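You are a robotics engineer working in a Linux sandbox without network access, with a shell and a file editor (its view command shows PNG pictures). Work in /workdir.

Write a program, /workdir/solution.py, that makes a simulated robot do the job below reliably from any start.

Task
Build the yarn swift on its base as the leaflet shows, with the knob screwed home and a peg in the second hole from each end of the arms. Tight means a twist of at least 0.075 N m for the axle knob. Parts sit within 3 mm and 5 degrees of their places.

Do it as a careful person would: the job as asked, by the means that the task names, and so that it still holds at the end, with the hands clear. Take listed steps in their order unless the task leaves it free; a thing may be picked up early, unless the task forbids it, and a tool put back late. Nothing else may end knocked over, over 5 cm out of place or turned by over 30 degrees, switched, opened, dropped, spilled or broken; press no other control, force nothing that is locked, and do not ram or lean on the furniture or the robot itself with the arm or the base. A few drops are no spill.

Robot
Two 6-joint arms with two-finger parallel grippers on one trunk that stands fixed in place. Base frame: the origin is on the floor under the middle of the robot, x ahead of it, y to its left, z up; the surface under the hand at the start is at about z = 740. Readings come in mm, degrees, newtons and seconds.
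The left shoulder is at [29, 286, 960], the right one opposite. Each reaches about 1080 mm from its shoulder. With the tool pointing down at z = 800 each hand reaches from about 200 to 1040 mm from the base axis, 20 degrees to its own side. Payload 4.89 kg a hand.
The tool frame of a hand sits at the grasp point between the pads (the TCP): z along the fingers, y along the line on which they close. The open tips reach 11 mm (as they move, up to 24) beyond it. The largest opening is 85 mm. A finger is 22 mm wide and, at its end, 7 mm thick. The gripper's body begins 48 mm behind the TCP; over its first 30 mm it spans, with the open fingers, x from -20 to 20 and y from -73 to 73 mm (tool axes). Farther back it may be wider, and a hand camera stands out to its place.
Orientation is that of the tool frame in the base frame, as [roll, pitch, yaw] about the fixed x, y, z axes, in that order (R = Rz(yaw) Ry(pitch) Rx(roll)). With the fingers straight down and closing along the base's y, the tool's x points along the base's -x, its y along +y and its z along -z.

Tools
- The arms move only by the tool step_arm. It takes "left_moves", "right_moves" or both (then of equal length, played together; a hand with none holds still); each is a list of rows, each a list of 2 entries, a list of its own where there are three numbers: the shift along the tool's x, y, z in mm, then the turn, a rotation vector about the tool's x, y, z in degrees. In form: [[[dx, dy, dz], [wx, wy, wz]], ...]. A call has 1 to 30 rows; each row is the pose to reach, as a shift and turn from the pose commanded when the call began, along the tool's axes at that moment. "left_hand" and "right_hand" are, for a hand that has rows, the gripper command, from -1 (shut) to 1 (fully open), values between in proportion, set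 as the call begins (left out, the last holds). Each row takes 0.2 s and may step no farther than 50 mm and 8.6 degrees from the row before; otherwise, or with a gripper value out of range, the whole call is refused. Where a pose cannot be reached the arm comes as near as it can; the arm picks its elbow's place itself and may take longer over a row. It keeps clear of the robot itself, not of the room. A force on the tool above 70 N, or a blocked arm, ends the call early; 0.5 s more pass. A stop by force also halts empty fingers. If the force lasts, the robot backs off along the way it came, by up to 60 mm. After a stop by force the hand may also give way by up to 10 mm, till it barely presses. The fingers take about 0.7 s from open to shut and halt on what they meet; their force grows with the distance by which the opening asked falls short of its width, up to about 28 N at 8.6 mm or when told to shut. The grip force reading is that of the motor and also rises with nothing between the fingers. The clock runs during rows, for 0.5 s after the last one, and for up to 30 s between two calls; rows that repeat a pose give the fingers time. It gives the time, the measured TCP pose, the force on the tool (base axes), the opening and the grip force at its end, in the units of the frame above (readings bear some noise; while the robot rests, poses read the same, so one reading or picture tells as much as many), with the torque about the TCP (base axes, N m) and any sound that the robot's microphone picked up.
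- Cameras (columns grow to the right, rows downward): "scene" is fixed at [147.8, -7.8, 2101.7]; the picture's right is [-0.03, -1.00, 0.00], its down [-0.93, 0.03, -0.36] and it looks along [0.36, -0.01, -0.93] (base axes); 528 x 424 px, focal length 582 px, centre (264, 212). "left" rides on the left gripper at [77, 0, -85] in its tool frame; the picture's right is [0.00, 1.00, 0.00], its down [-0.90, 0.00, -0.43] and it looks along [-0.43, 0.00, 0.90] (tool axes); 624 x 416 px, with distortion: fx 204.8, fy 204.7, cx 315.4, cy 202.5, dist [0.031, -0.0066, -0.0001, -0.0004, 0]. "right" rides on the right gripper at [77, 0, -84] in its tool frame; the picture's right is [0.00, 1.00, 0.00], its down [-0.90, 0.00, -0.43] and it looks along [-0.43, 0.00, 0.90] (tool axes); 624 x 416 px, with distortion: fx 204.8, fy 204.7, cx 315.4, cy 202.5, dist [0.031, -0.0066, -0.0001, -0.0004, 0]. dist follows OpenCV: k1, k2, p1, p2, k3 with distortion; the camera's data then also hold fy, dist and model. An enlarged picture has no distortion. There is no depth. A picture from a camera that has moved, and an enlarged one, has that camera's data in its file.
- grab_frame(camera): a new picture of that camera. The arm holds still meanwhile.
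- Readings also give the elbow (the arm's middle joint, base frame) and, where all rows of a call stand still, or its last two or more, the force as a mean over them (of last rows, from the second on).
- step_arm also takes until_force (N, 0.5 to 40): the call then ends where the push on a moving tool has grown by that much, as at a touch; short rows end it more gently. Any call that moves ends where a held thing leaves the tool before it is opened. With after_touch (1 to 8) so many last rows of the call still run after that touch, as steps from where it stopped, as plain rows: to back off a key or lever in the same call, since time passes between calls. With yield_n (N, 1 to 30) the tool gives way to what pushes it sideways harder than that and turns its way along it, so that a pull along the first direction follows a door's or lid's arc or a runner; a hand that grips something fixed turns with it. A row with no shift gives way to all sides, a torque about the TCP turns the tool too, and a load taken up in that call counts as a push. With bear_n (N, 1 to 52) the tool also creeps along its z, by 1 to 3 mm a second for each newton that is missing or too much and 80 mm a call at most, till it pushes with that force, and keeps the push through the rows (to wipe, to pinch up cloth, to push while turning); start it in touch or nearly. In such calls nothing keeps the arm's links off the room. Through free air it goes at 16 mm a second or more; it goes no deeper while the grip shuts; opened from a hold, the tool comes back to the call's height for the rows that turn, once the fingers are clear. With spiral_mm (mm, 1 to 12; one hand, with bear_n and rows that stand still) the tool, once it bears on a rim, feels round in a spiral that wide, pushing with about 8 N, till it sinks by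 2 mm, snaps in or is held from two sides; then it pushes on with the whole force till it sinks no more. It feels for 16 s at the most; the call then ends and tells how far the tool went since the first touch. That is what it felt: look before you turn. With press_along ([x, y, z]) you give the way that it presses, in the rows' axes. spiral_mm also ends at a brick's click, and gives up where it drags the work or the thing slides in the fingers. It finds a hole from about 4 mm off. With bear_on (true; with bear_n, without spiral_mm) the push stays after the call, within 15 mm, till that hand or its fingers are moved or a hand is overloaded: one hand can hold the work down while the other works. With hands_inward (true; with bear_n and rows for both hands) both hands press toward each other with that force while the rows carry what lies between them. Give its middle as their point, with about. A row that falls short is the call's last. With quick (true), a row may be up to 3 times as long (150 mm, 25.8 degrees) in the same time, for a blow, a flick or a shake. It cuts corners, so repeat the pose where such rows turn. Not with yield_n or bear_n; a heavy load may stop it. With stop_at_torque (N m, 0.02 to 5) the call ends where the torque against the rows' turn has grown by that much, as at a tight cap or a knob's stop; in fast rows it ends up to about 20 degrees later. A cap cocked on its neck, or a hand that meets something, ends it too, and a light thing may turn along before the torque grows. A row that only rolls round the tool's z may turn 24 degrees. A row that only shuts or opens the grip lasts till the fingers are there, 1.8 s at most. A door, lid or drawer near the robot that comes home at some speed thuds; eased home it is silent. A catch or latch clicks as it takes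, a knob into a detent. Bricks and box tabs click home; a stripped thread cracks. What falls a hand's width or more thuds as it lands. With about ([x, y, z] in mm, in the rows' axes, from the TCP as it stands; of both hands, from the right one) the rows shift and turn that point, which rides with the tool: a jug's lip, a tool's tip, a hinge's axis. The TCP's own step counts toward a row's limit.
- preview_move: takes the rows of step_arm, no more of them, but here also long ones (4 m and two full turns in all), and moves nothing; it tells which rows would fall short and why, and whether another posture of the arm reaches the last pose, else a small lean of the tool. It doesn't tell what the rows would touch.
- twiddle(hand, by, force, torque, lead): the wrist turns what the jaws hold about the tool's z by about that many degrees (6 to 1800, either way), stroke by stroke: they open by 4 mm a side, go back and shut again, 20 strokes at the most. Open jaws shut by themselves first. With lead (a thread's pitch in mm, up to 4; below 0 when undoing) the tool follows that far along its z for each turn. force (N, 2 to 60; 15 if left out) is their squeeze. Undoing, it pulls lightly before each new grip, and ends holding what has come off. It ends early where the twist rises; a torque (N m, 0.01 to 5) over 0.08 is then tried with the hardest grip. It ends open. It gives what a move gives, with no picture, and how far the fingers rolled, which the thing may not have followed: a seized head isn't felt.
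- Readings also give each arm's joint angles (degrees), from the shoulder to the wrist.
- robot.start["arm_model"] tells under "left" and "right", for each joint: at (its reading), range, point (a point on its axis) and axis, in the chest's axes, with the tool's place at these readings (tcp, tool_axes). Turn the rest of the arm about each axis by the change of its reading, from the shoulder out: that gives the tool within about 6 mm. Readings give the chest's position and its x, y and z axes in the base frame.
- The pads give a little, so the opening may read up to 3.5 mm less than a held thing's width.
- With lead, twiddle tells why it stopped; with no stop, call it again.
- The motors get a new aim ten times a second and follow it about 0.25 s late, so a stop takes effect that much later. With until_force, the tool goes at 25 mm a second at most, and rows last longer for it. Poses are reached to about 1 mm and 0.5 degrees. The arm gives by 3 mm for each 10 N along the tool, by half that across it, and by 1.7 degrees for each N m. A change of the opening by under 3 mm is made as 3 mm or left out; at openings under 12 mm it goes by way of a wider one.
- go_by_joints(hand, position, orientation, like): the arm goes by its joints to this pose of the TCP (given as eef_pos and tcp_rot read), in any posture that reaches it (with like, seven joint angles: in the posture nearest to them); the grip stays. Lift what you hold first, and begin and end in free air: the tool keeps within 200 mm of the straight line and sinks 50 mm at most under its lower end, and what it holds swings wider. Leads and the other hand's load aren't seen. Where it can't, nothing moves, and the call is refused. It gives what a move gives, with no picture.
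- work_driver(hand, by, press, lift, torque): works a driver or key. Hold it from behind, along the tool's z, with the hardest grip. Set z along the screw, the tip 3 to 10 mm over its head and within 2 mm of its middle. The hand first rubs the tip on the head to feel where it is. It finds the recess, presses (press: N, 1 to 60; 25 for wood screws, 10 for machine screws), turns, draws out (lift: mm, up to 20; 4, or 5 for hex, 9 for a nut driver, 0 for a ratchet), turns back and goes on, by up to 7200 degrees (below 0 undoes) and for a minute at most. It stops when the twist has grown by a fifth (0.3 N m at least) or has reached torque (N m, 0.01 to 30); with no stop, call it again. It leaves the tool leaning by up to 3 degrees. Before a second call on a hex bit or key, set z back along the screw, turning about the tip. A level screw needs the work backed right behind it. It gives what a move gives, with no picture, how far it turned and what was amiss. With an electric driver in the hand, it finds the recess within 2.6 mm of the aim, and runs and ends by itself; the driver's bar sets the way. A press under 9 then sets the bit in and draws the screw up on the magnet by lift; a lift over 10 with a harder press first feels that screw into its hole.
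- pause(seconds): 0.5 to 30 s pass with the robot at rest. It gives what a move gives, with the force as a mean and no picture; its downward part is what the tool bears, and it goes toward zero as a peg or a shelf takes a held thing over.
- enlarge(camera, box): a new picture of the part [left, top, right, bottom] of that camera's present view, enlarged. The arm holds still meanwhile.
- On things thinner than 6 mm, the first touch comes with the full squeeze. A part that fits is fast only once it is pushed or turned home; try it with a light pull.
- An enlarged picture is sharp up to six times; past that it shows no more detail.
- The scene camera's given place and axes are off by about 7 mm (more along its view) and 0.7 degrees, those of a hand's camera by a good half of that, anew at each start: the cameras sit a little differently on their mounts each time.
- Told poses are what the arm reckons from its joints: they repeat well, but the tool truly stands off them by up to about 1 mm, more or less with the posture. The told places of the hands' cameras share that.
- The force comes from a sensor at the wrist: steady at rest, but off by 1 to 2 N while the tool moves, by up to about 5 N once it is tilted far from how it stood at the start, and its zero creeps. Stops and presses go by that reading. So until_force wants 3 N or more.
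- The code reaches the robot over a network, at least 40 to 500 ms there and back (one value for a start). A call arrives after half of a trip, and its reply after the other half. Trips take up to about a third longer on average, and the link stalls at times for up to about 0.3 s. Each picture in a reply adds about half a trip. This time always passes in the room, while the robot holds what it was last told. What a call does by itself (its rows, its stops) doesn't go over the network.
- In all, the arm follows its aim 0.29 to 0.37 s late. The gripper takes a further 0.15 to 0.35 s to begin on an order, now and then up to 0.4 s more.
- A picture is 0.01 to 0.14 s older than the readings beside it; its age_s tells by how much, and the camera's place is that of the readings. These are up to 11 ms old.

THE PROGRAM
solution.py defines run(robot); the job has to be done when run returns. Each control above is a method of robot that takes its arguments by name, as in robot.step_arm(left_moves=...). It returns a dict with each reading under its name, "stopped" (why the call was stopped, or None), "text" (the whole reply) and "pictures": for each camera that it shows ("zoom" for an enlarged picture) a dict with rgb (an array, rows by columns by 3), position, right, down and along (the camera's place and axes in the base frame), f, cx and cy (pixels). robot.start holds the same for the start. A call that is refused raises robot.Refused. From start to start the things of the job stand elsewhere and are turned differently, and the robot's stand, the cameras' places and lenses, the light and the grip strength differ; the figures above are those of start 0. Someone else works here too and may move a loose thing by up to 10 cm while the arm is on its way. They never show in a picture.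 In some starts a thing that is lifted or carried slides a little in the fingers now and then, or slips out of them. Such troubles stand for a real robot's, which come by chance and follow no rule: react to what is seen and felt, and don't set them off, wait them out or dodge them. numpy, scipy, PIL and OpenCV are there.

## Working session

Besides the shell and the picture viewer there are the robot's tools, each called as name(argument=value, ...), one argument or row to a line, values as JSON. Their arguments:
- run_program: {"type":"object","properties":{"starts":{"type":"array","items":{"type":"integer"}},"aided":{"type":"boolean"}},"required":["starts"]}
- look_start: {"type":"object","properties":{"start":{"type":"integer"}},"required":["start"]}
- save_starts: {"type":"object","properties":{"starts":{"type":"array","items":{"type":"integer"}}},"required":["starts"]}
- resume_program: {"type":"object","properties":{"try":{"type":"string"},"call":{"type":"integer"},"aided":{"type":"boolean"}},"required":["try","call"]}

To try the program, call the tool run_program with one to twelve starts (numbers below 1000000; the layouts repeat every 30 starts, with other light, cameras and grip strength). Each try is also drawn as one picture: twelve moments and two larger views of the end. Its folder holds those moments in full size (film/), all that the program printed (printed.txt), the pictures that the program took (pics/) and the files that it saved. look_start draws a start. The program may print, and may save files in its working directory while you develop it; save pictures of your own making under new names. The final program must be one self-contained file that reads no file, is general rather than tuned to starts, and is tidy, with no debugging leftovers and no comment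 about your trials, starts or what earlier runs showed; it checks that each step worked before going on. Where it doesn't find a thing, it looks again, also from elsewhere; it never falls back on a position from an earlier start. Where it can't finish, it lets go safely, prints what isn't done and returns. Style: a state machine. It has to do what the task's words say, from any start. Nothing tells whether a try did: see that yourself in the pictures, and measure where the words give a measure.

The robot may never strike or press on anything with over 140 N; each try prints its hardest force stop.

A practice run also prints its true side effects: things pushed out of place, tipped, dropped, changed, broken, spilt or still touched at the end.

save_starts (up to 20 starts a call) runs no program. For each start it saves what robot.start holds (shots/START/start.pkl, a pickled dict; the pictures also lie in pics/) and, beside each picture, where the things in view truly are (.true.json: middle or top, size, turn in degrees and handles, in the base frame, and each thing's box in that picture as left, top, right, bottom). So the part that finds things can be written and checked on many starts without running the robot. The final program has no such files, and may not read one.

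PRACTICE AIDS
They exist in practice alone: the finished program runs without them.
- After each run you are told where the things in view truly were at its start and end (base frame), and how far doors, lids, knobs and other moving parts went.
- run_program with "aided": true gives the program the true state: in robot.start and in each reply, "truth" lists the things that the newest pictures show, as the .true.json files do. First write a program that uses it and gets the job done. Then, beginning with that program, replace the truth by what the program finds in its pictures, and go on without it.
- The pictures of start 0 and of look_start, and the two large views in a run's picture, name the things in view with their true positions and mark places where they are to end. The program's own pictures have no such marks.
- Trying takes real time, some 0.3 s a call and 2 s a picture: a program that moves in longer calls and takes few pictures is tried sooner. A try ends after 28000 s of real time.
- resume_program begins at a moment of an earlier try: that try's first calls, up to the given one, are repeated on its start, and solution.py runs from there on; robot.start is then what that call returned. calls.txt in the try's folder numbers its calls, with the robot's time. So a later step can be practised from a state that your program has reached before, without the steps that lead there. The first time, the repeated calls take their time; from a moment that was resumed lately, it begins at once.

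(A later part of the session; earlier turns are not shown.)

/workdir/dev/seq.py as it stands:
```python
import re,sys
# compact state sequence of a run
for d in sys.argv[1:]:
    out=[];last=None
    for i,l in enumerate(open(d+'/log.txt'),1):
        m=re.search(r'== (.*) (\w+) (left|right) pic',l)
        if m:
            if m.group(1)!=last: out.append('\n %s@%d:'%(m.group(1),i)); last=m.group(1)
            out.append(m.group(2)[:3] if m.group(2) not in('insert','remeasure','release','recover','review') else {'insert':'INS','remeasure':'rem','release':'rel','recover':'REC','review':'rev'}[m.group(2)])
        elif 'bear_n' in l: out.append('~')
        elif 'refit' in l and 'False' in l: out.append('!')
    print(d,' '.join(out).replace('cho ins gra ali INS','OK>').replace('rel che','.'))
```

run_program(
  starts=[60,62,64,66,67,70,71,73],
  aided=true,
)

```text
start 60: the program ran to its end; ended at 628 s after 184 calls; force stops 0; side effects: none; picture: runs/021_start60/film.png
truly, at the start (base frame, mm): cross foot middle [612.0, 218.0, 760.0], turned 5.0 degrees; swift hub middle [502.0, -303.0, 765.0], turned -44.0 degrees; swift arm middle [647.0, 288.0, 758.0], turned 5.0 degrees; swift arm middle [641.0, 351.0, 758.0], turned 5.0 degrees; skein peg middle [732.0, -300.0, 807.0], turned -88.0 degrees; yarn rest middle [604.0, -315.0, 755.0], turned 96.0 degrees; skein peg middle [734.0, -346.0, 807.0], turned -88.0 degrees; yarn rest middle [594.0, -415.0, 755.0], turned -88.0 degrees; skein peg middle [736.0, -392.0, 807.0], turned -88.0 degrees; yarn rest middle [659.0, -332.0, 755.0], turned -88.0 degrees; skein peg middle [738.0, -438.0, 807.0], turned -88.0 degrees; yarn rest middle [662.0, -412.0, 755.0], turned -88.0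 degrees; axle knob middle [522.0, -423.0, 758.0], turned -88.0 degrees; fittings board middle [620.0, -374.0, 754.0], turned -88.0 degrees; arm board middle [647.0, 283.0, 746.0], turned -85.0 degrees; swift base middle [652.0, -50.0, 786.0], turned -90.0 degrees
truly, at the end (base frame, mm): cross foot middle [676.0, 244.0, 760.0], turned 8.0 degrees; swift hub middle [502.0, -303.0, 765.0], turned -44.0 degrees; swift arm middle [646.0, 288.0, 758.0], turned 5.0 degrees; swift arm middle [641.0, 350.0, 758.0], turned 5.0 degrees; skein peg middle [732.0, -300.0, 807.0], turned -88.0 degrees; yarn rest middle [604.0, -315.0, 755.0], turned 96.0 degrees; skein peg middle [734.0, -346.0, 807.0], turned -88.0 degrees; yarn rest middle [594.0, -415.0, 755.0], turned -88.0 degrees; skein peg middle [736.0, -392.0, 807.0], turned -88.0 degrees; yarn rest middle [659.0, -332.0, 755.0], turned -88.0 degrees; skein peg middle [738.0, -438.0, 807.0], turned -88.0 degrees; yarn rest middle [662.0, -412.0, 755.0], turned -88.0 degrees; axle knob middle [522.0, -423.0, 758.0], turned -88.0 degrees; fittings board middle [620.0, -374.0, 754.0], turned -88.0 degrees
Not done: cross foot, hub, lower arm, upper arm, knob, peg 1, peg 2, peg 3, peg 4, yarn rest 1, yarn rest 2, yarn rest 3, yarn rest 4

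start 62: the program ran to its end; ended at 1017 s after 454 calls; force stops 0; side effects: none; picture: runs/021_start62/film.png
truly, at the start (base frame, mm): cross foot middle [715.0, 170.0, 761.0], turned 177.0 degrees; swift hub middle [627.0, -400.0, 765.0], turned -82.0 degrees; swift arm middle [768.0, 256.0, 758.0], turned -5.0 degrees; swift arm middle [773.0, 319.0, 758.0], turned -5.0 degrees; skein peg middle [837.0, -350.0, 807.0], turned -82.0 degrees; yarn rest middle [699.0, -399.0, 755.0], turned -82.0 degrees; skein peg middle [843.0, -396.0, 807.0], turned -82.0 degrees; yarn rest middle [708.0, -510.0, 755.0], turned -99.0 degrees; skein peg middle [850.0, -442.0, 807.0], turned -82.0 degrees; yarn rest middle [767.0, -390.0, 755.0], turned -82.0 degrees; skein peg middle [856.0, -487.0, 807.0], turned -82.0 degrees; yarn rest middle [778.0, -469.0, 755.0], turned -82.0 degrees; axle knob middle [654.0, -511.0, 758.0], turned 102.0 degrees; arm board middle [768.0, 251.0, 746.0], turned -95.0 degrees; fittings board middle [733.0, -435.0, 754.0], turned -82.0 degrees; swift base middle [752.0, -100.0, 786.0], turned -90.0 degrees
truly, at the end (base frame, mm): cross foot middle [753.0, -102.0, 752.0], turned -180.0 degrees; swift hub middle [753.0, -102.0, 781.0], turned -49.0 degrees; swift arm middle [753.0, -102.0, 809.0], turned -44.0 degrees; swift arm middle [754.0, -102.0, 809.0], turned -135.0 degrees; skein peg middle [845.0, -10.0, 858.0], turned -33.0 degrees; yarn rest middle [845.0, -10.0, 826.0], turned -121.0 degrees; skein peg middle [847.0, -193.0, 858.0], turned -33.0 degrees; yarn rest middle [846.0, -193.0, 826.0], turned -124.0 degrees; skein peg middle [660.0, -12.0, 858.0], turned -17.0 degrees; yarn rest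 middle [663.0, -195.0, 826.0], turned 12.0 degrees; skein peg middle [663.0, -195.0, 858.0], turned -55.0 degrees; yarn rest middle [660.0, -12.0, 826.0], turned -59.0 degrees; axle knob middle [754.0, -103.0, 830.0], turned 141.0 degrees
The yarn swift is built.

start 64: the program ran to its end; ended at 1121 s after 435 calls; force stops 0; side effects: none; picture: runs/021_start64/film.png
truly, at the start (base frame, mm): cross foot middle [677.0, 375.0, 760.0], turned 1.0 degrees; swift hub middle [596.0, -133.0, 765.0], turned -94.0 degrees; swift arm middle [716.0, 443.0, 758.0], turned 1.0 degrees; swift arm middle [715.0, 506.0, 758.0], turned 1.0 degrees; skein peg middle [812.0, -131.0, 807.0], turned -94.0 degrees; yarn rest middle [669.0, -121.0, 755.0], turned 84.0 degrees; skein peg middle [809.0, -177.0, 807.0], turned -94.0 degrees; yarn rest middle [649.0, -210.0, 755.0], turned 10.0 degrees; skein peg middle [805.0, -222.0, 807.0], turned -94.0 degrees; yarn rest middle [735.0, -154.0, 755.0], turned -94.0 degrees; skein peg middle [802.0, -268.0, 807.0], turned -94.0 degrees; yarn rest middle [728.0, -273.0, 755.0], turned -153.0 degrees; axle knob middle [576.0, -271.0, 758.0], turned -64.0 degrees; fittings board middle [692.0, -191.0, 754.0], turned -94.0 degrees; arm board middle [716.0, 438.0, 746.0], turned -89.0 degrees; swift base middle [702.0, 100.0, 786.0], turned -90.0 degrees
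truly, at the end (base frame, mm): cross foot middle [702.0, 99.0, 752.0], turned 0.0 degrees; swift hub middle [703.0, 100.0, 781.0], turned -80.0 degrees; swift arm middle [703.0, 100.0, 809.0], turned -46.0 degrees; swift arm middle [703.0, 99.0, 809.0], turned 44.0 degrees; skein peg middle [796.0, 190.0, 858.0], turned -57.0 degrees; yarn rest middle [794.0, 7.0, 826.0], turned 85.0 degrees; skein peg middle [609.0, 9.0, 858.0], turned -80.0 degrees; yarn rest middle [796.0, 190.0, 826.0], turned 65.0 degrees; skein peg middle [612.0, 192.0, 858.0], turned -51.0 degrees; yarn rest middle [609.0, 10.0, 826.0], turned -91.0 degrees; skein peg middle [794.0, 7.0, 858.0], turned -80.0 degrees; yarn rest middle [612.0, 192.0, 826.0], turned 92.0 degrees; axle knob middle [702.0, 99.0, 830.0], turned -29.0 degrees; arm board middle [716.0, 438.0, 746.0], turned -89.0 degrees
The yarn swift is built.

start 66: the program ran to its end; ended at 932 s after 427 calls; force stops 0; side effects: none; picture: runs/021_start66/film.png
truly, at the start (base frame, mm): cross foot middle [607.0, 198.0, 760.0], turned -8.0 degrees; swift hub middle [497.0, -372.0, 765.0], turned -108.0 degrees; swift arm middle [655.0, 259.0, 758.0], turned -8.0 degrees; swift arm middle [663.0, 322.0, 758.0], turned -8.0 degrees; skein peg middle [724.0, -331.0, 807.0], turned -85.0 degrees; yarn rest middle [574.0, -400.0, 755.0], turned 14.0 degrees; skein peg middle [729.0, -377.0, 807.0], turned -85.0 degrees; yarn rest middle [502.0, -453.0, 755.0], turned 24.0 degrees; skein peg middle [733.0, -423.0, 807.0], turned -85.0 degrees; yarn rest middle [652.0, -367.0, 755.0], turned -85.0 degrees; skein peg middle [737.0, -469.0, 807.0], turned -85.0 degrees; yarn rest middle [660.0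, -447.0, 755.0], turned -85.0 degrees; axle knob middle [623.0, -527.0, 752.0], turned -64.0 degrees; fittings board middle [616.0, -411.0, 754.0], turned -85.0 degrees; arm board middle [654.0, 255.0, 746.0], turned -98.0 degrees; swift base middle [652.0, -100.0, 786.0], turned -90.0 degrees
truly, at the end (base frame, mm): cross foot middle [652.0, -100.0, 752.0], turned 0.0 degrees; swift hub middle [652.0, -99.0, 781.0], turned -78.0 degrees; swift arm middle [652.0, -99.0, 809.0], turned -45.0 degrees; swift arm middle [652.0, -99.0, 809.0], turned 45.0 degrees; skein peg middle [560.0, -7.0, 858.0], turned -51.0 degrees; yarn rest middle [743.0, -191.0, 826.0], turned -31.0 degrees; skein peg middle [744.0, -191.0, 858.0], turned -92.0 degrees; yarn rest middle [744.0, -6.0, 826.0], turned 0.0 degrees; skein peg middle [744.0, -7.0, 858.0], turned -34.0 degrees; yarn rest middle [560.0, -7.0, 826.0], turned -114.0 degrees; skein peg middle [560.0, -191.0, 858.0], turned -79.0 degrees; yarn rest middle [560.0, -191.0, 826.0], turned -26.0 degrees; axle knob middle [652.0, -100.0, 830.0], turned -102.0 degrees; fittings board middle [616.0, -410.0, 754.0], turned -85.0 degrees
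The yarn swift is built.

start 67: the program ran to its end; ended at 918 s after 431 calls; force stops 0; side effects: none; picture: runs/021_start67/film.png
truly, at the start (base frame, mm): cross foot middle [590.0, 182.0, 762.0], turned 168.0 degrees; swift hub middle [506.0, -360.0, 765.0], turned 97.0 degrees; swift arm middle [655.0, 295.0, 758.0], turned 0.0 degrees; swift arm middle [654.0, 358.0, 758.0], turned 0.0 degrees; skein peg middle [720.0, -289.0, 807.0], turned -85.0 degrees; yarn rest middle [580.0, -329.0, 755.0], turned -85.0 degrees; skein peg middle [724.0, -335.0, 807.0], turned -85.0 degrees; yarn rest middle [586.0, -409.0, 755.0], turned -85.0 degrees; skein peg middle [727.0, -381.0, 807.0], turned -85.0 degrees; yarn rest middle [648.0, -324.0, 755.0], turned -85.0 degrees; skein peg middle [731.0, -427.0, 807.0], turned -85.0 degrees; yarn rest middle [654.0, -404.0, 755.0], turned -85.0 degrees; axle knob middle [484.0, -440.0, 758.0], turned 34.0 degrees; fittings board middle [611.0, -367.0, 754.0], turned -85.0 degrees; swift base middle [652.0, -50.0, 786.0], turned -90.0 degrees; arm board middle [655.0, 290.0, 746.0], turned -90.0 degrees
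truly, at the end (base frame, mm): cross foot middle [652.0, -50.0, 752.0], turned -180.0 degrees; swift hub middle [652.0, -50.0, 781.0], turned 125.0 degrees; swift arm middle [652.0, -50.0, 809.0], turned -44.0 degrees; swift arm middle [652.0, -50.0, 809.0], turned 46.0 degrees; skein peg middle [743.0, 43.0, 858.0], turned -33.0 degrees; yarn rest middle [744.0, -140.0, 826.0], turned -128.0 degrees; skein peg middle [559.0, 41.0, 858.0], turned -55.0 degrees; yarn rest middle [743.0, 43.0, 826.0], turned -140.0 degrees; skein peg middle [745.0, -141.0, 858.0], turned -33.0 degrees; yarn rest middle [561.0, -143.0, 826.0], turned -33.0 degrees; skein peg middle [561.0, -143.0, 858.0], turned -63.0 degrees; yarn rest middle [560.0, 41.0, 826.0], turned -122.0 degrees; axle knob middle [652.0, -50.0, 830.0], turned 99.0 degrees; fittings board middle [611.0, -367.0, 754.0], turned -85.0 degrees
The yarn swift is built.

start 70: the program ran to its end; ended at 1192 s after 495 calls; force stops 0; side effects: none; picture: runs/021_start70/film.png
truly, at the start (base frame, mm): cross foot middle [743.0, 212.0, 760.0], turned -1.0 degrees; swift hub middle [672.0, -253.0, 765.0], turned -93.0 degrees; swift arm middle [785.0, 279.0, 758.0], turned -1.0 degrees; swift arm middle [786.0, 342.0, 758.0], turned -1.0 degrees; skein peg middle [888.0, -247.0, 807.0], turned -93.0 degrees; yarn rest middle [743.0, -267.0, 755.0], turned -93.0 degrees; skein peg middle [885.0, -293.0, 807.0], turned -93.0 degrees; yarn rest middle [738.0, -347.0, 755.0], turned -93.0 degrees; skein peg middle [882.0, -339.0, 807.0], turned -93.0 degrees; yarn rest middle [824.0, -250.0, 755.0], turned -171.0 degrees; skein peg middle [879.0, -385.0, 807.0], turned -93.0 degrees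; yarn rest middle [797.0, -370.0, 755.0], turned -80.0 degrees; axle knob middle [677.0, -381.0, 758.0], turned -82.0 degrees; fittings board middle [769.0, -309.0, 754.0], turned -93.0 degrees; arm board middle [784.0, 274.0, 746.0], turned -91.0 degrees
truly, at the end (base frame, mm): cross foot middle [802.0, 0.0, 752.0], turned 0.0 degrees; swift hub middle [802.0, 0.0, 781.0], turned -78.0 degrees; swift arm middle [803.0, 0.0, 809.0], turned -45.0 degrees; swift arm middle [802.0, 1.0, 809.0], turned 46.0 degrees; skein peg middle [710.0, 92.0, 858.0], turned -102.0 degrees; yarn rest middle [895.0, -92.0, 826.0], turned 75.0 degrees; skein peg middle [712.0, -93.0, 858.0], turned -79.0 degrees; yarn rest middle [893.0, 94.0, 826.0], turned -88.0 degrees; skein peg middle [895.0, -91.0, 858.0], turned -123.0 degrees; yarn rest middle [711.0, -93.0, 826.0], turned -137.0 degrees; skein peg middle [894.0, 94.0, 858.0], turned -56.0 degrees; yarn rest middle [710.0, 92.0, 826.0], turned -80.0 degrees; axle knob middle [802.0, 0.0, 830.0], turned -48.0 degrees
cross foot: the left hand was stopped: stopped in row 8 (left hand): the held thing left the tool; the commanded pose is now the measured one
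upper arm: the left hand was stopped: stopped in row 6 (left hand): the held thing left the tool; the commanded pose is now the measured one
The yarn swift is built.

start 71: the program ran to its end; ended at 977 s after 428 calls; force stops 0; side effects: none; picture: runs/021_start71/film.png
truly, at the start (base frame, mm): cross foot middle [698.0, 323.0, 762.0], turned -155.0 degrees; swift hub middle [632.0, -170.0, 765.0], turned -90.0 degrees; swift arm middle [756.0, 440.0, 758.0], turned 5.0 degrees; swift arm middle [751.0, 502.0, 758.0], turned 5.0 degrees; skein peg middle [847.0, -151.0, 807.0], turned -90.0 degrees; yarn rest middle [704.0, -180.0, 755.0], turned -90.0 degrees; skein peg middle [847.0, -197.0, 807.0], turned -90.0 degrees; yarn rest middle [704.0, -260.0, 755.0], turned -90.0 degrees; skein peg middle [847.0, -243.0, 807.0], turned -90.0 degrees; yarn rest middle [772.0, -180.0, 755.0], turned -90.0 degrees; skein peg middle [847.0, -289.0, 807.0], turned -90.0 degrees; yarn rest middle [772.0, -260.0, 755.0], turned -90.0 degrees; axle knob middle [607.0, -297.0, 758.0], turned -86.0 degrees; fittings board middle [732.0, -220.0, 754.0], turned -90.0 degrees; arm board middle [756.0, 435.0, 746.0], turned -85.0 degrees; swift base middle [752.0, 100.0, 786.0], turned -90.0 degrees
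truly, at the end (base frame, mm): cross foot middle [753.0, 98.0, 752.0], turned -180.0 degrees; swift hub middle [753.0, 98.0, 781.0], turned -78.0 degrees; swift arm middle [752.0, 98.0, 809.0], turned -45.0 degrees; swift arm middle [753.0, 98.0, 809.0], turned 45.0 degrees; skein peg middle [661.0, 5.0, 858.0], turned -74.0 degrees; yarn rest middle [845.0, 6.0, 826.0], turned -90.0 degrees; skein peg middle [660.0, 189.0, 858.0], turned -18.0 degrees; yarn rest middle [844.0, 190.0, 826.0], turned -31.0 degrees; skein peg middle [845.0, 6.0, 858.0], turned -78.0 degrees; yarn rest middle [661.0, 5.0, 826.0], turned -63.0 degrees; skein peg middle [844.0, 190.0, 858.0], turned -56.0 degrees; yarn rest middle [660.0, 189.0, 826.0], turned -101.0 degrees; axle knob middle [753.0, 98.0, 830.0], turned -33.0 degrees
The yarn swift is built.

start 73: the program ran to its end; ended at 988 s after 447 calls; force stops 0; side effects: none; picture: runs/021_start73/film.png
truly, at the start (base frame, mm): cross foot middle [780.0, 333.0, 762.0], turned -6.0 degrees; swift hub middle [664.0, -234.0, 765.0], turned 79.0 degrees; swift arm middle [805.0, 438.0, 758.0], turned 5.0 degrees; swift arm middle [799.0, 500.0, 758.0], turned 5.0 degrees; skein peg middle [878.0, -144.0, 807.0], turned -86.0 degrees; yarn rest middle [707.0, -160.0, 755.0], turned -172.0 degrees; skein peg middle [881.0, -190.0, 807.0], turned -86.0 degrees; yarn rest middle [742.0, -262.0, 755.0], turned -86.0 degrees; skein peg middle [884.0, -236.0, 807.0], turned -86.0 degrees; yarn rest middle [805.0, -178.0, 755.0], turned -86.0 degrees; skein peg middle [887.0, -282.0, 807.0], turned -86.0 degrees; yarn rest middle [807.0, -246.0, 755.0], turned 85.0 degrees; axle knob middle [658.0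, -309.0, 758.0], turned -176.0 degrees; fittings board middle [768.0, -221.0, 754.0], turned -86.0 degrees; arm board middle [805.0, 433.0, 746.0], turned -85.0 degrees; swift base middle [802.0, 100.0, 786.0], turned -90.0 degrees
truly, at the end (base frame, mm): cross foot middle [802.0, 100.0, 752.0], turned 0.0 degrees; swift hub middle [802.0, 100.0, 781.0], turned 93.0 degrees; swift arm middle [802.0, 101.0, 809.0], turned -45.0 degrees; swift arm middle [802.0, 101.0, 809.0], turned 45.0 degrees; skein peg middle [895.0, 192.0, 858.0], turned -57.0 degrees; yarn rest middle [895.0, 192.0, 826.0], turned -123.0 degrees; skein peg middle [709.0, 10.0, 858.0], turned -80.0 degrees; yarn rest middle [894.0, 8.0, 826.0], turned -68.0 degrees; skein peg middle [711.0, 193.0, 858.0], turned -42.0 degrees; yarn rest middle [709.0, 10.0, 826.0], turned -70.0 degrees; skein peg middle [894.0, 8.0, 858.0], turned -56.0 degrees; yarn rest middle [712.0, 193.0, 826.0], turned 110.0 degrees; axle knob middle [802.0, 101.0, 830.0], turned 18.0 degrees
The yarn swift is built.
```

```bash
cd /workdir; cut -c1-260 runs/021_start60/log.txt | head -90; python dev/seq.py runs/021_start6[2-7] runs/021_start7*; grep -l "leant" runs/021*/log.txt
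```

```text
[0 0s] == cross foot survey left pic 0
[17 35s]   . step_arm {'until_force': 4} [651.8, 31.6, 788.2] F [-0.1, -0.3, 0.9] T [0.04, 0.01, 0.02] op 0.0 stopped in row 18 (left hand): the force on the tool changed 
[18 37s]   calibrate True [0.66, 0.64] [651.95 -48.09 752.31] y90.2 ax[0.  0.1] [ 3.28 -2.21 -4.98] [ 0.34  0.24 -0.1 ] cast [-0.03  0.05]
[22 43s]   leaflet ['[ 850.24 -129.36  740.38] y3.0 ax[-49.6  -2.6]']
[41 85s]   . step_arm {'until_force': 4} [652.6, -129.4, 787.7] F [-0.2, 0.4, 1.4] T [-0.04, -0.02, 0.02] op 0.0 stopped in row 20 (right hand): the force on the tool change 
[42 88s]   calibrate True [0.62, 0.62] [652.4  -49.57 751.81] y90.1 ax[-0.   0.1] [-0.56 -0.75 -4.18] [0.09 0.07 0.07] cast [-0.    0.08]
[46 94s]   stock foot [611.13 219.28 760.51] y4.9 ax[-0. -0.]; arm [640.07 352.43 758.35] y4.8 ax[ 0.  -0.1]v; arm [645.37 289.55 758.48] y4.8 ax[0. 0.]; hub [ 502.54 -303.08  766.21] y-0.0 ax[ 0. -0.]; knob [ 522.1  -422.56  757.43] y-6.4 ax[-0. -0.]; peg [ 7
[46 94s] == cross foot choose right pic 17
[47 126s] == cross foot inspect left pic 17
[51 132s]   refit foot True s0.67 n403 [0.67, 0.67, 0.67, 0.67, 0.67, 0.67, 0.67, 0.67, 0.57, 0.67] [611.75 219.12 760.67] y4.8 ax[0.3 0. ] d [ 0.62 -0.16  0.16] T[-0.2  1.1  0.7] y5.0 t0
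[51 132s]   plan left foot [611.75 219.12 760.67] y4.8 ax[0.3 0. ] grip 0
[51 132s] == cross foot grasp left pic 19
[53 137s]   refit foot False s0.08 n108  [610.63 218.64 760.66] y6.6 ax[0.3 0. ] d [-1.12 -0.48 -0.  ] T[-65.4 -25.4   0.7] y8.0 t0
[53 137s] == cross foot inspect left pic 20
[57 142s]   refit foot False s0.20 n358 [0.18, 0.18, 0.2, 0.17, 0.14, 0.17, 0.18, 0.18, 0.18] [607.92 217.29 764.75] y5.9 ax[-3.2 12.2] d [-3.84 -1.83  4.08] T[-68.1 -26.7   4.7] y8.0 t0
[57 142s] == cross foot search left pic 22
[61 148s]   suspects foot [676.13 245.75 759.3 ] y8.1 ax[-0.   0.3]; [676.14 246.83 771.37] y7.2 ax[ -0.8 -18.2]v; [672.95 250.56 767.25] y4.9 ax[  2.5 -26.6] TRUTH [([676.0, 244.0, 760.0], 8.0, 0)]
[65 184s]   refit foot True s0.63 n431 [0.63, 0.63, 0.63, 0.63, 0.64, 0.63, 0.63, 0.63, 0.64, 0.63] [675.4  245.91 760.38] y8.1 ax[ 0.  -0.1] d [-0.73  0.16  1.07] T[-0.6  1.9  0.4] y8.0 t0
[65 184s] == cross foot choose left pic 26
[65 184s] == cross foot inspect left pic 26
[69 191s]   refit foot True s0.67 n419 [0.67, 0.67, 0.67, 0.67, 0.67, 0.67, 0.67, 0.67, 0.67, 0.67] [675.66 245.92 760.76] y8.1 ax[ 0.1 -0. ] d [0.26 0.01 0.38] T[-0.3  1.9  0.8] y8.0 t0
[69 191s] == cross foot choose left pic 28
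[69 191s] == cross foot drag left pic 28
[73 207s]   . step_arm {'until_force': 4} [679.4, 247.8, 796.0] F [0.0, -0.1, 1.0] T [-0.01, 0.01, -0.01] op 0.0 stopped in row 20 (left hand): the force on the tool changed 
[75 213s]   . step_arm {'until_force': 15} [652.2, 232.6, 795.8] F [2.8, 1.1, 5.7] T [0.01, 0.01, -0.01] op 0.0  
[76 215s] == cross foot search left pic 28
[80 221s]   suspects foot [675.16 245.52 760.54] y8.1 ax[0.1 0. ]; [675.63 245.12 770.49] y7.5 ax[4.4 2.1]v; [611.77 236.6  760.61] y8.1 ax[ 0. -0.] TRUTH [([676.0, 244.0, 760.0], 8.0, 0)]
[84 256s]   refit foot True s0.76 n383 [0.76, 0.76, 0.76, 0.76, 0.76, 0.76, 0.77, 0.76, 0.76, 0.76] [675.29 245.51 760.63] y8.0 ax[0.1 0. ] d [ 0.13 -0.01  0.09] T[-0.7  1.5  0.6] y8.0 t0
[84 256s] == cross foot choose left pic 32
[84 256s] == cross foot inspect left pic 32
[88 263s]   refit foot True s0.67 n440 [0.66, 0.66, 0.66, 0.66, 0.67, 0.67, 0.66, 0.66, 0.67, 0.66] [675.65 245.84 760.54] y8.1 ax[ 0.2 -0. ] d [ 0.37  0.33 -0.09] T[-0.3  1.8  0.5] y8.0 t0
[88 263s] == cross foot choose left pic 34
[88 263s] == cross foot drag left pic 34
[92 279s]   . step_arm {'until_force': 4} [678.8, 247.9, 796.1] F [0.2, 0.0, 0.9] T [-0.02, 0.04, 0.0] op 0.0 stopped in row 20 (left hand): the force on the tool changed 
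[94 285s]   . step_arm {'until_force': 15} [651.4, 232.1, 795.9] F [2.5, 0.3, 3.2] T [0.06, 0.11, -0.02] op 0.0  
[95 287s] == cross foot search left pic 34
[99 292s]   suspects foot [675.3  245.76 760.21] y8.0 ax[ 0.1 -0. ]; [675.72 245.33 770.35] y7.5 ax[4.6 2.5]v; [676.37 248.24 773.63] y7.9 ax[  2.3 -18.7]v TRUTH [([676.0, 244.0, 760.0], 8.0, 0)]
[103 328s]   refit foot True s0.77 n379 [0.77, 0.77, 0.77, 0.77, 0.77, 0.77, 0.77, 0.77, 0.77, 0.77] [675.17 245.59 760.1 ] y8.0 ax[ 0.1 -0. ] d [-0.13 -0.16 -0.11] T[-0.8  1.6  0.1] y8.0 t0
[103 328s] == cross foot choose left pic 38
[103 328s] == cross foot inspect left pic 38
[107 335s]   refit foot True s0.68 n442 [0.68, 0.68, 0.68, 0.68, 0.69, 0.68, 0.68, 0.68, 0.69, 0.68] [675.7  245.88 760.48] y8.1 ax[ 0.1 -0. ] d [0.53 0.28 0.38] T[-0.3  1.9  0.5] y8.0 t0
[107 335s] == cross foot choose left pic 40
[107 335s] == cross foot drag left pic 40
[111 350s]   . step_arm {'until_force': 4} [679.2, 247.9, 795.9] F [0.1, 0.0, 0.7] T [-0.01, 0.02, 0.01] op 0.0 stopped in row 20 (left hand): the force on the tool changed 
[113 356s]   . step_arm {'until_force': 15} [651.6, 232.4, 796.1] F [3.1, 0.9, 5.8] T [-0.04, 0.05, -0.01] op 0.0  
[114 359s] == cross foot search left pic 40
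[118 364s]   suspects foot [675.26 245.54 760.  ] y8.0 ax[ 0.1 -0. ]; [675.67 245.11 770.24] y7.5 ax[4.5 2.6]v; [606.62 235.9  759.68] y8.0 ax[ 0. -0.] TRUTH [([676.0, 244.0, 760.0], 8.0, 0)]
[122 399s]   refit foot True s0.77 n382 [0.77, 0.77, 0.77, 0.77, 0.77, 0.77, 0.77, 0.77, 0.77, 0.77] [675.21 245.55 760.37] y8.0 ax[0.1 0. ] d [-0.05  0.01  0.38] T[-0.8  1.5  0.4] y8.0 t0
[122 399s] == cross foot choose left pic 44
[122 399s] == cross foot inspect left pic 44
[126 407s]   refit foot True s0.66 n442 [0.67, 0.66, 0.67, 0.66, 0.67, 0.66, 0.67, 0.66, 0.67, 0.66] [675.73 245.87 760.77] y8.1 ax[ 0.2 -0. ] d [0.53 0.32 0.39] T[-0.3  1.9  0.8] y8.0 t0
[126 407s] == cross foot choose left pic 46
[126 407s] == cross foot drag left pic 46
[130 422s]   . step_arm {'until_force': 4} [678.7, 247.8, 796.1] F [0.0, -0.2, 1.0] T [-0.02, 0.05, 0.01] op 0.0 stopped in row 20 (left hand): the force on the tool changed 
[132 428s]   . step_arm {'until_force': 15} [652.4, 232.0, 795.9] F [3.3, 1.1, 5.2] T [0.04, 0.07, -0.03] op 0.0  
[133 430s] == cross foot search left pic 46
[137 436s]   suspects foot [675.18 245.52 760.63] y8.0 ax[0.1 0. ]; [675.77 245.21 769.92] y7.6 ax[3.9 1.5]v; [606.77 235.96 760.69] y8.1 ax[ 0. -0.] TRUTH [([676.0, 244.0, 760.0], 8.0, 0)]
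[141 471s]   refit foot True s0.76 n376 [0.75, 0.76, 0.76, 0.76, 0.75, 0.76, 0.76, 0.76, 0.75, 0.76] [675.1  245.46 760.54] y8.0 ax[0.1 0. ] d [-0.08 -0.06 -0.09] T[-0.9  1.5  0.5] y8.0 t0
[141 471s] == cross foot choose left pic 50
[141 471s] == cross foot inspect left pic 50
[145 478s]   refit foot True s0.68 n441 [0.67, 0.68, 0.68, 0.68, 0.68, 0.68, 0.68, 0.68, 0.68, 0.68] [675.49 245.85 760.55] y8.1 ax[ 0.1 -0. ] d [0.4  0.39 0.01] T[-0.5  1.8  0.6] y8.0 t0
[145 478s] == cross foot choose left pic 52
[145 478s] == cross foot drag left pic 52
[149 493s]   . step_arm {'until_force': 4} [679.4, 247.7, 796.2] F [-0.2, -0.3, 1.0] T [0.03, 0.01, 0.03] op 0.0 stopped in row 20 (left hand): the force on the tool changed 
[151 499s]   . step_arm {'until_force': 15} [652.9, 231.8, 796.0] F [4.1, 0.6, 6.2] T [0.08, 0.07, -0.02] op 0.0  
[152 502s] == cross foot search left pic 52
[156 507s]   suspects foot [675.12 245.57 760.53] y8.0 ax[0.1 0. ]; [675.64 245.24 770.7 ] y7.5 ax[4.4 1.9]v; [610.54 236.52 760.65] y8.0 ax[ 0. -0.] TRUTH [([676.0, 244.0, 760.0], 8.0, 0)]
[160 542s]   refit foot True s0.77 n380 [0.77, 0.77, 0.77, 0.77, 0.77, 0.77, 0.77, 0.77, 0.77, 0.77] [674.9  245.51 760.46] y8.0 ax[0.1 0. ] d [-0.23 -0.06 -0.07] T[-1.1  1.5  0.5] y8.0 t0
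[160 542s] == cross foot choose left pic 56
[160 542s] == cross foot inspect left pic 56
[164 550s]   refit foot True s0.68 n441 [0.68, 0.68, 0.68, 0.68, 0.69, 0.68, 0.68, 0.68, 0.69, 0.68] [675.44 245.75 760.32] y8.0 ax[ 0.1 -0. ] d [ 0.55  0.24 -0.13] T[-0.6  1.7  0.3] y8.0 t0
[164 550s] == cross foot choose left pic 58
[164 550s] == cross foot drag left pic 58
[168 565s]   . step_arm {'until_force': 4} [678.7, 247.8, 796.1] F [-0.2, -0.2, 0.9] T [0.03, -0.04, 0.01] op 0.0 stopped in row 19 (left hand): the force on the tool changed 
[170 571s]   . step_arm {'until_force': 15} [652.0, 231.8, 796.0] F [3.7, 1.3, 6.1] T [-0.04, 0.0, -0.02] op 0.0  
[171 573s] == cross foot search left pic 58
[175 579s]   suspects foot [674.88 245.38 760.13] y8.0 ax[0.1 0. ]; [675.37 245.07 770.32] y7.4 ax[4.3 2.6]v; [611.16 236.46 759.73] y8.0 ax[ 0.1 -0. ] TRUTH [([676.0, 244.0, 760.0], 8.0, 0)]
[179 614s]   refit foot True s0.77 n384 [0.77, 0.77, 0.76, 0.77, 0.76, 0.77, 0.77, 0.77, 0.77, 0.77] [674.75 245.39 760.35] y8.0 ax[0.1 0. ] d [-0.13  0.01  0.22] T[-1.3  1.4  0.3] y8.0 t0
[179 614s] == cross foot choose left pic 62
[179 614s] == cross foot inspect left pic 62
[183 621s]   refit foot True s0.67 n442 [0.68, 0.67, 0.68, 0.67, 0.68, 0.67, 0.68, 0.67, 0.68, 0.67] [675.29 245.68 760.78] y8.0 ax[ 0.2 -0. ] d [0.54 0.29 0.43] T[-0.7  1.7  0.8] y8.0 t0
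[183 621s] == cross foot give_up left pic 64
[183 621s] PRINT Not done: cross foot, hub, lower arm, upper arm, knob, peg 1, peg 2, peg 3, peg 4, yarn rest 1, yarn rest 2, yarn rest 3, yarn rest 4
[184 628s] real 969 s cpu 307 s pics 64
runs/021_start62 
 cross foot@1: sur OK> ~ . 
 hub@27: OK> . 
 lower arm@44: OK> ~ . 
 upper arm@63: OK> ~ ~ . 
 knob@85: OK> scr ~ . 
 peg 1@108: rem OK> . 
 peg 2@132: OK> . 
 peg 3@149: OK> . 
 peg 4@166: OK> . 
 yarn rest 1@183: OK> . 
 yarn rest 2@200: OK> . 
 yarn rest 3@217: OK> . 
 yarn rest 4@234: OK> . 
 last look@251: cho rem rev tur rem rev
runs/021_start64 
 cross foot@1: sur OK> . 
 hub@25: OK> . 
 lower arm@42: OK> . 
 upper arm@59: OK> ~ . 
 knob@79: OK> scr ~ . 
 peg 1@102: rem OK> . 
 peg 2@126: OK> . 
 peg 3@143: OK> . 
 peg 4@160: OK> . 
 yarn rest 1@177: OK> . 
 yarn rest 2@194: OK> . 
 yarn rest 3@211: OK> . 
 yarn rest 4@228: OK> . 
 last look@245: cho rem rev
runs/021_start66 
 cross foot@1: sur OK> . 
 hub@25: OK> . 
 lower arm@42: OK> . 
 upper arm@59: OK> . 
 knob@77: OK> scr ~ . 
 peg 1@100: rem OK> . 
 peg 2@124: OK> . 
 peg 3@141: OK> . 
 peg 4@158: OK> . 
 yarn rest 1@175: OK> . 
 yarn rest 2@192: OK> . 
 yarn rest 3@209: OK> . 
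 yarn rest 4@226: OK> . 
 last look@243: cho rem rev
runs/021_start67 
 cross foot@1: sur OK> . 
 hub@25: OK> . 
 lower arm@42: OK> . 
 upper arm@59: OK> ~ . 
 knob@79: OK> scr ~ . 
 peg 1@102: rem OK> . 
 peg 2@126: OK> . 
 peg 3@143: OK> . 
 peg 4@160: OK> . 
 yarn rest 1@177: OK> . 
 yarn rest 2@194: OK> . 
 yarn rest 3@211: OK> . 
 yarn rest 4@228: OK> . 
 last look@245: cho rem rev
runs/021_start70 
 cross foot@1: sur cho ins gra REC sea OK> ~ . 
 hub@40: OK> . 
 lower arm@57: OK> . 
 upper arm@74: cho ins gra ali REC sea cho ins gra han ali INS . 
 knob@111: cho ins ! sea OK> scr ~ . 
 peg 1@140: rem OK> . 
 peg 2@164: OK> . 
 peg 3@181: OK> . 
 peg 4@198: OK> . 
 yarn rest 1@215: OK> . 
 yarn rest 2@232: OK> . 
 yarn rest 3@249: OK> . 
 yarn rest 4@266: OK> . 
 last look@283: cho rem rev
runs/021_start71 
 cross foot@1: sur OK> . 
 hub@25: OK> . 
 lower arm@42: OK> ~ . 
 upper arm@61: OK> ~ . 
 knob@81: OK> scr ~ . 
 peg 1@104: rem OK> . 
 peg 2@128: OK> . 
 peg 3@145: OK> . 
 peg 4@162: OK> . 
 yarn rest 1@179: OK> . 
 yarn rest 2@196: OK> . 
 yarn rest 3@213: OK> . 
 yarn rest 4@230: OK> . 
 last look@247: cho rem rev
runs/021_start73 
 cross foot@1: sur OK> . 
 hub@25: OK> . 
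 lower arm@42: OK> . 
 upper arm@59: OK> ~ . 
 knob@79: cho ins gra set OK> scr ~ . 
 peg 1@113: rem OK> . 
 peg 2@137: OK> . 
 peg 3@154: OK> . 
 peg 4@171: OK> . 
 yarn rest 1@188: OK> . 
 yarn rest 2@205: OK> . 
 yarn rest 3@222: OK> . 
 yarn rest 4@239: OK> . 
 last look@256: cho rem rev
runs/021_start64/log.txt
```

```bash
cd /workdir; grep -n "leant" runs/021_start64/log.txt | cut -c1-400; echo; for d in runs/01[0-9]_* runs/02*_*; do [ -f $d/log.txt ] && grep -H "refit .* False" $d/log.txt | grep -v base | awk -F'T\\[' '{split($2,a," "); if (NF>1) print substr($1,1,70), "T["substr($2,1,40)}' | head -2; done | cut -c1-150 | head -70
```

```text
190:[332 864s]   . step_arm {'until_force': 5} [789.1, 181.8, 846.4] F [-1.5, 0.0, 0.6] T [-0.03, -0.17, -0.17] op 38.0 stopped in row 27 (right hand): the force on the tool change ['the right forearm leant on something, up to 6 N']

runs/015_start5/log.txt:[190 546s]   refit arm False s0.12 n427  [701. T[-0.3 -2.1  0.6] y-53.0 t0
runs/016_start1/log.txt:[65 141s]   refit hub False s0.29 n218  [ 534. T[-25.4  14.6   3.6] y-156.0 t0
runs/016_start1/log.txt:[69 146s]   refit hub False s0.27 n388  [ 535. T[-24.4  12.8   4.9] y-156.0 t0
runs/016_start13/log.txt:[387 919s]   refit rest False s0.24 n160  [ 8 T[  4.4 -66.8  -1.6] y-86.0 t0
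runs/016_start13/log.txt:[391 924s]   refit rest False s0.03 n375 [0.0 T[  1.3 -69.7   0. ] y-86.0 t0
runs/016_start5/log.txt:[298 730s]   refit peg False s0.00 n0  [792.71 T[-1.3 -0.9 -0.2] y-11.0 t0
runs/016_start5/log.txt:[306 751s]   refit peg False s0.00 n0  [793.35 T[-0.7 -1.3 -0.3] y-11.0 t0
runs/017_start2/log.txt:[198 531s]   refit peg False s0.40 n250 [0.35, T[-337.9 -136.9  -66.6] y-82.0 t0
runs/017_start2/log.txt:[206 546s]   refit peg False s0.12 n259 [0.12, T[ 87.1  -8.9 -39. ] y-105.0 t1
runs/017_start3/log.txt:[66 120s]   refit hub False s0.16 n218  [ 481. T[-35.3  43.4   0.2] y-81.0 t0
runs/017_start3/log.txt:[70 124s]   refit hub False s0.25 n423 [0.25,  T[-38.4  45.4   1.7] y-81.0 t0
runs/017_start7/log.txt:[158 277s]   refit knob False s0.07 n99  [ 481 T[-32.7 -63.2   0.6] y25.0 t0
runs/017_start7/log.txt:[162 281s]   refit knob False s0.09 n205 [0.09 T[-32.  -63.5  -2.2] y25.0 t0
runs/019_start14/log.txt:[96 373s]   refit foot False s0.50 n426 [0.5, T[-17.9 303.4  22.7] y-166.0 t39
runs/019_start14/log.txt:[100 379s]   refit foot False s0.48 n480 [0.4 T[ 22.5 304.3  23. ] y-166.0 t39
runs/019_start8/log.txt:[66 170s]   refit hub False s0.21 n218  [ 532. T[-12.8  23.5   1. ] y-91.0 t0
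runs/019_start8/log.txt:[70 175s]   refit hub False s0.22 n403 [0.21,  T[-11.8  23.6   3.8] y-91.0 t0
runs/019_start9/log.txt:[66 149s]   refit foot False s0.12 n101  [629. T[  1.9 -29.5   1.7] y1.0 t0
runs/019_start9/log.txt:[70 154s]   refit foot False s0.28 n321 [0.24, T[  2.6 -27.9   6.8] y1.0 t0
runs/020_start42/log.txt:[339 816s]   refit rest False s0.03 n167  [ 6 T[ 37.1 -42.    1. ] y-79.0 t0
runs/020_start42/log.txt:[343 822s]   refit rest False s0.01 n368 [0.0 T[ 37.3 -44.2   1.9] y-79.0 t0
runs/020_start44/log.txt:[323 834s]   refit rest False s0.00 n168  [ 7 T[-66.7  -7.4   0.1] y-83.0 t0
runs/020_start44/log.txt:[327 841s]   refit rest False s0.04 n368 [0.0 T[-60.6  -8.    1. ] y-83.0 t0
runs/020_start47/log.txt:[66 148s]   refit hub False s0.17 n218  [ 618 T[-12.6  25.1  -0. ] y-104.0 t0
runs/020_start47/log.txt:[70 152s]   refit hub False s0.18 n387 [0.15, T[-15.1  23.5   1.9] y-104.0 t0
runs/020_start49/log.txt:[349 739s]   refit rest False s0.08 n352 [0.0 T[-37.9  37.    1.6] y-79.0 t0
runs/021_start60/log.txt:[53 137s]   refit foot False s0.08 n108  [610 T[-65.4 -25.4   0.7] y8.0 t0
runs/021_start60/log.txt:[57 142s]   refit foot False s0.20 n358 [0.18 T[-68.1 -26.7   4.7] y8.0 t0
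runs/021_start70/log.txt:[218 489s]   refit knob False s0.41 n212 [0.3 T[-15.9 -83.2  -0.1] y-81.0 t0
```

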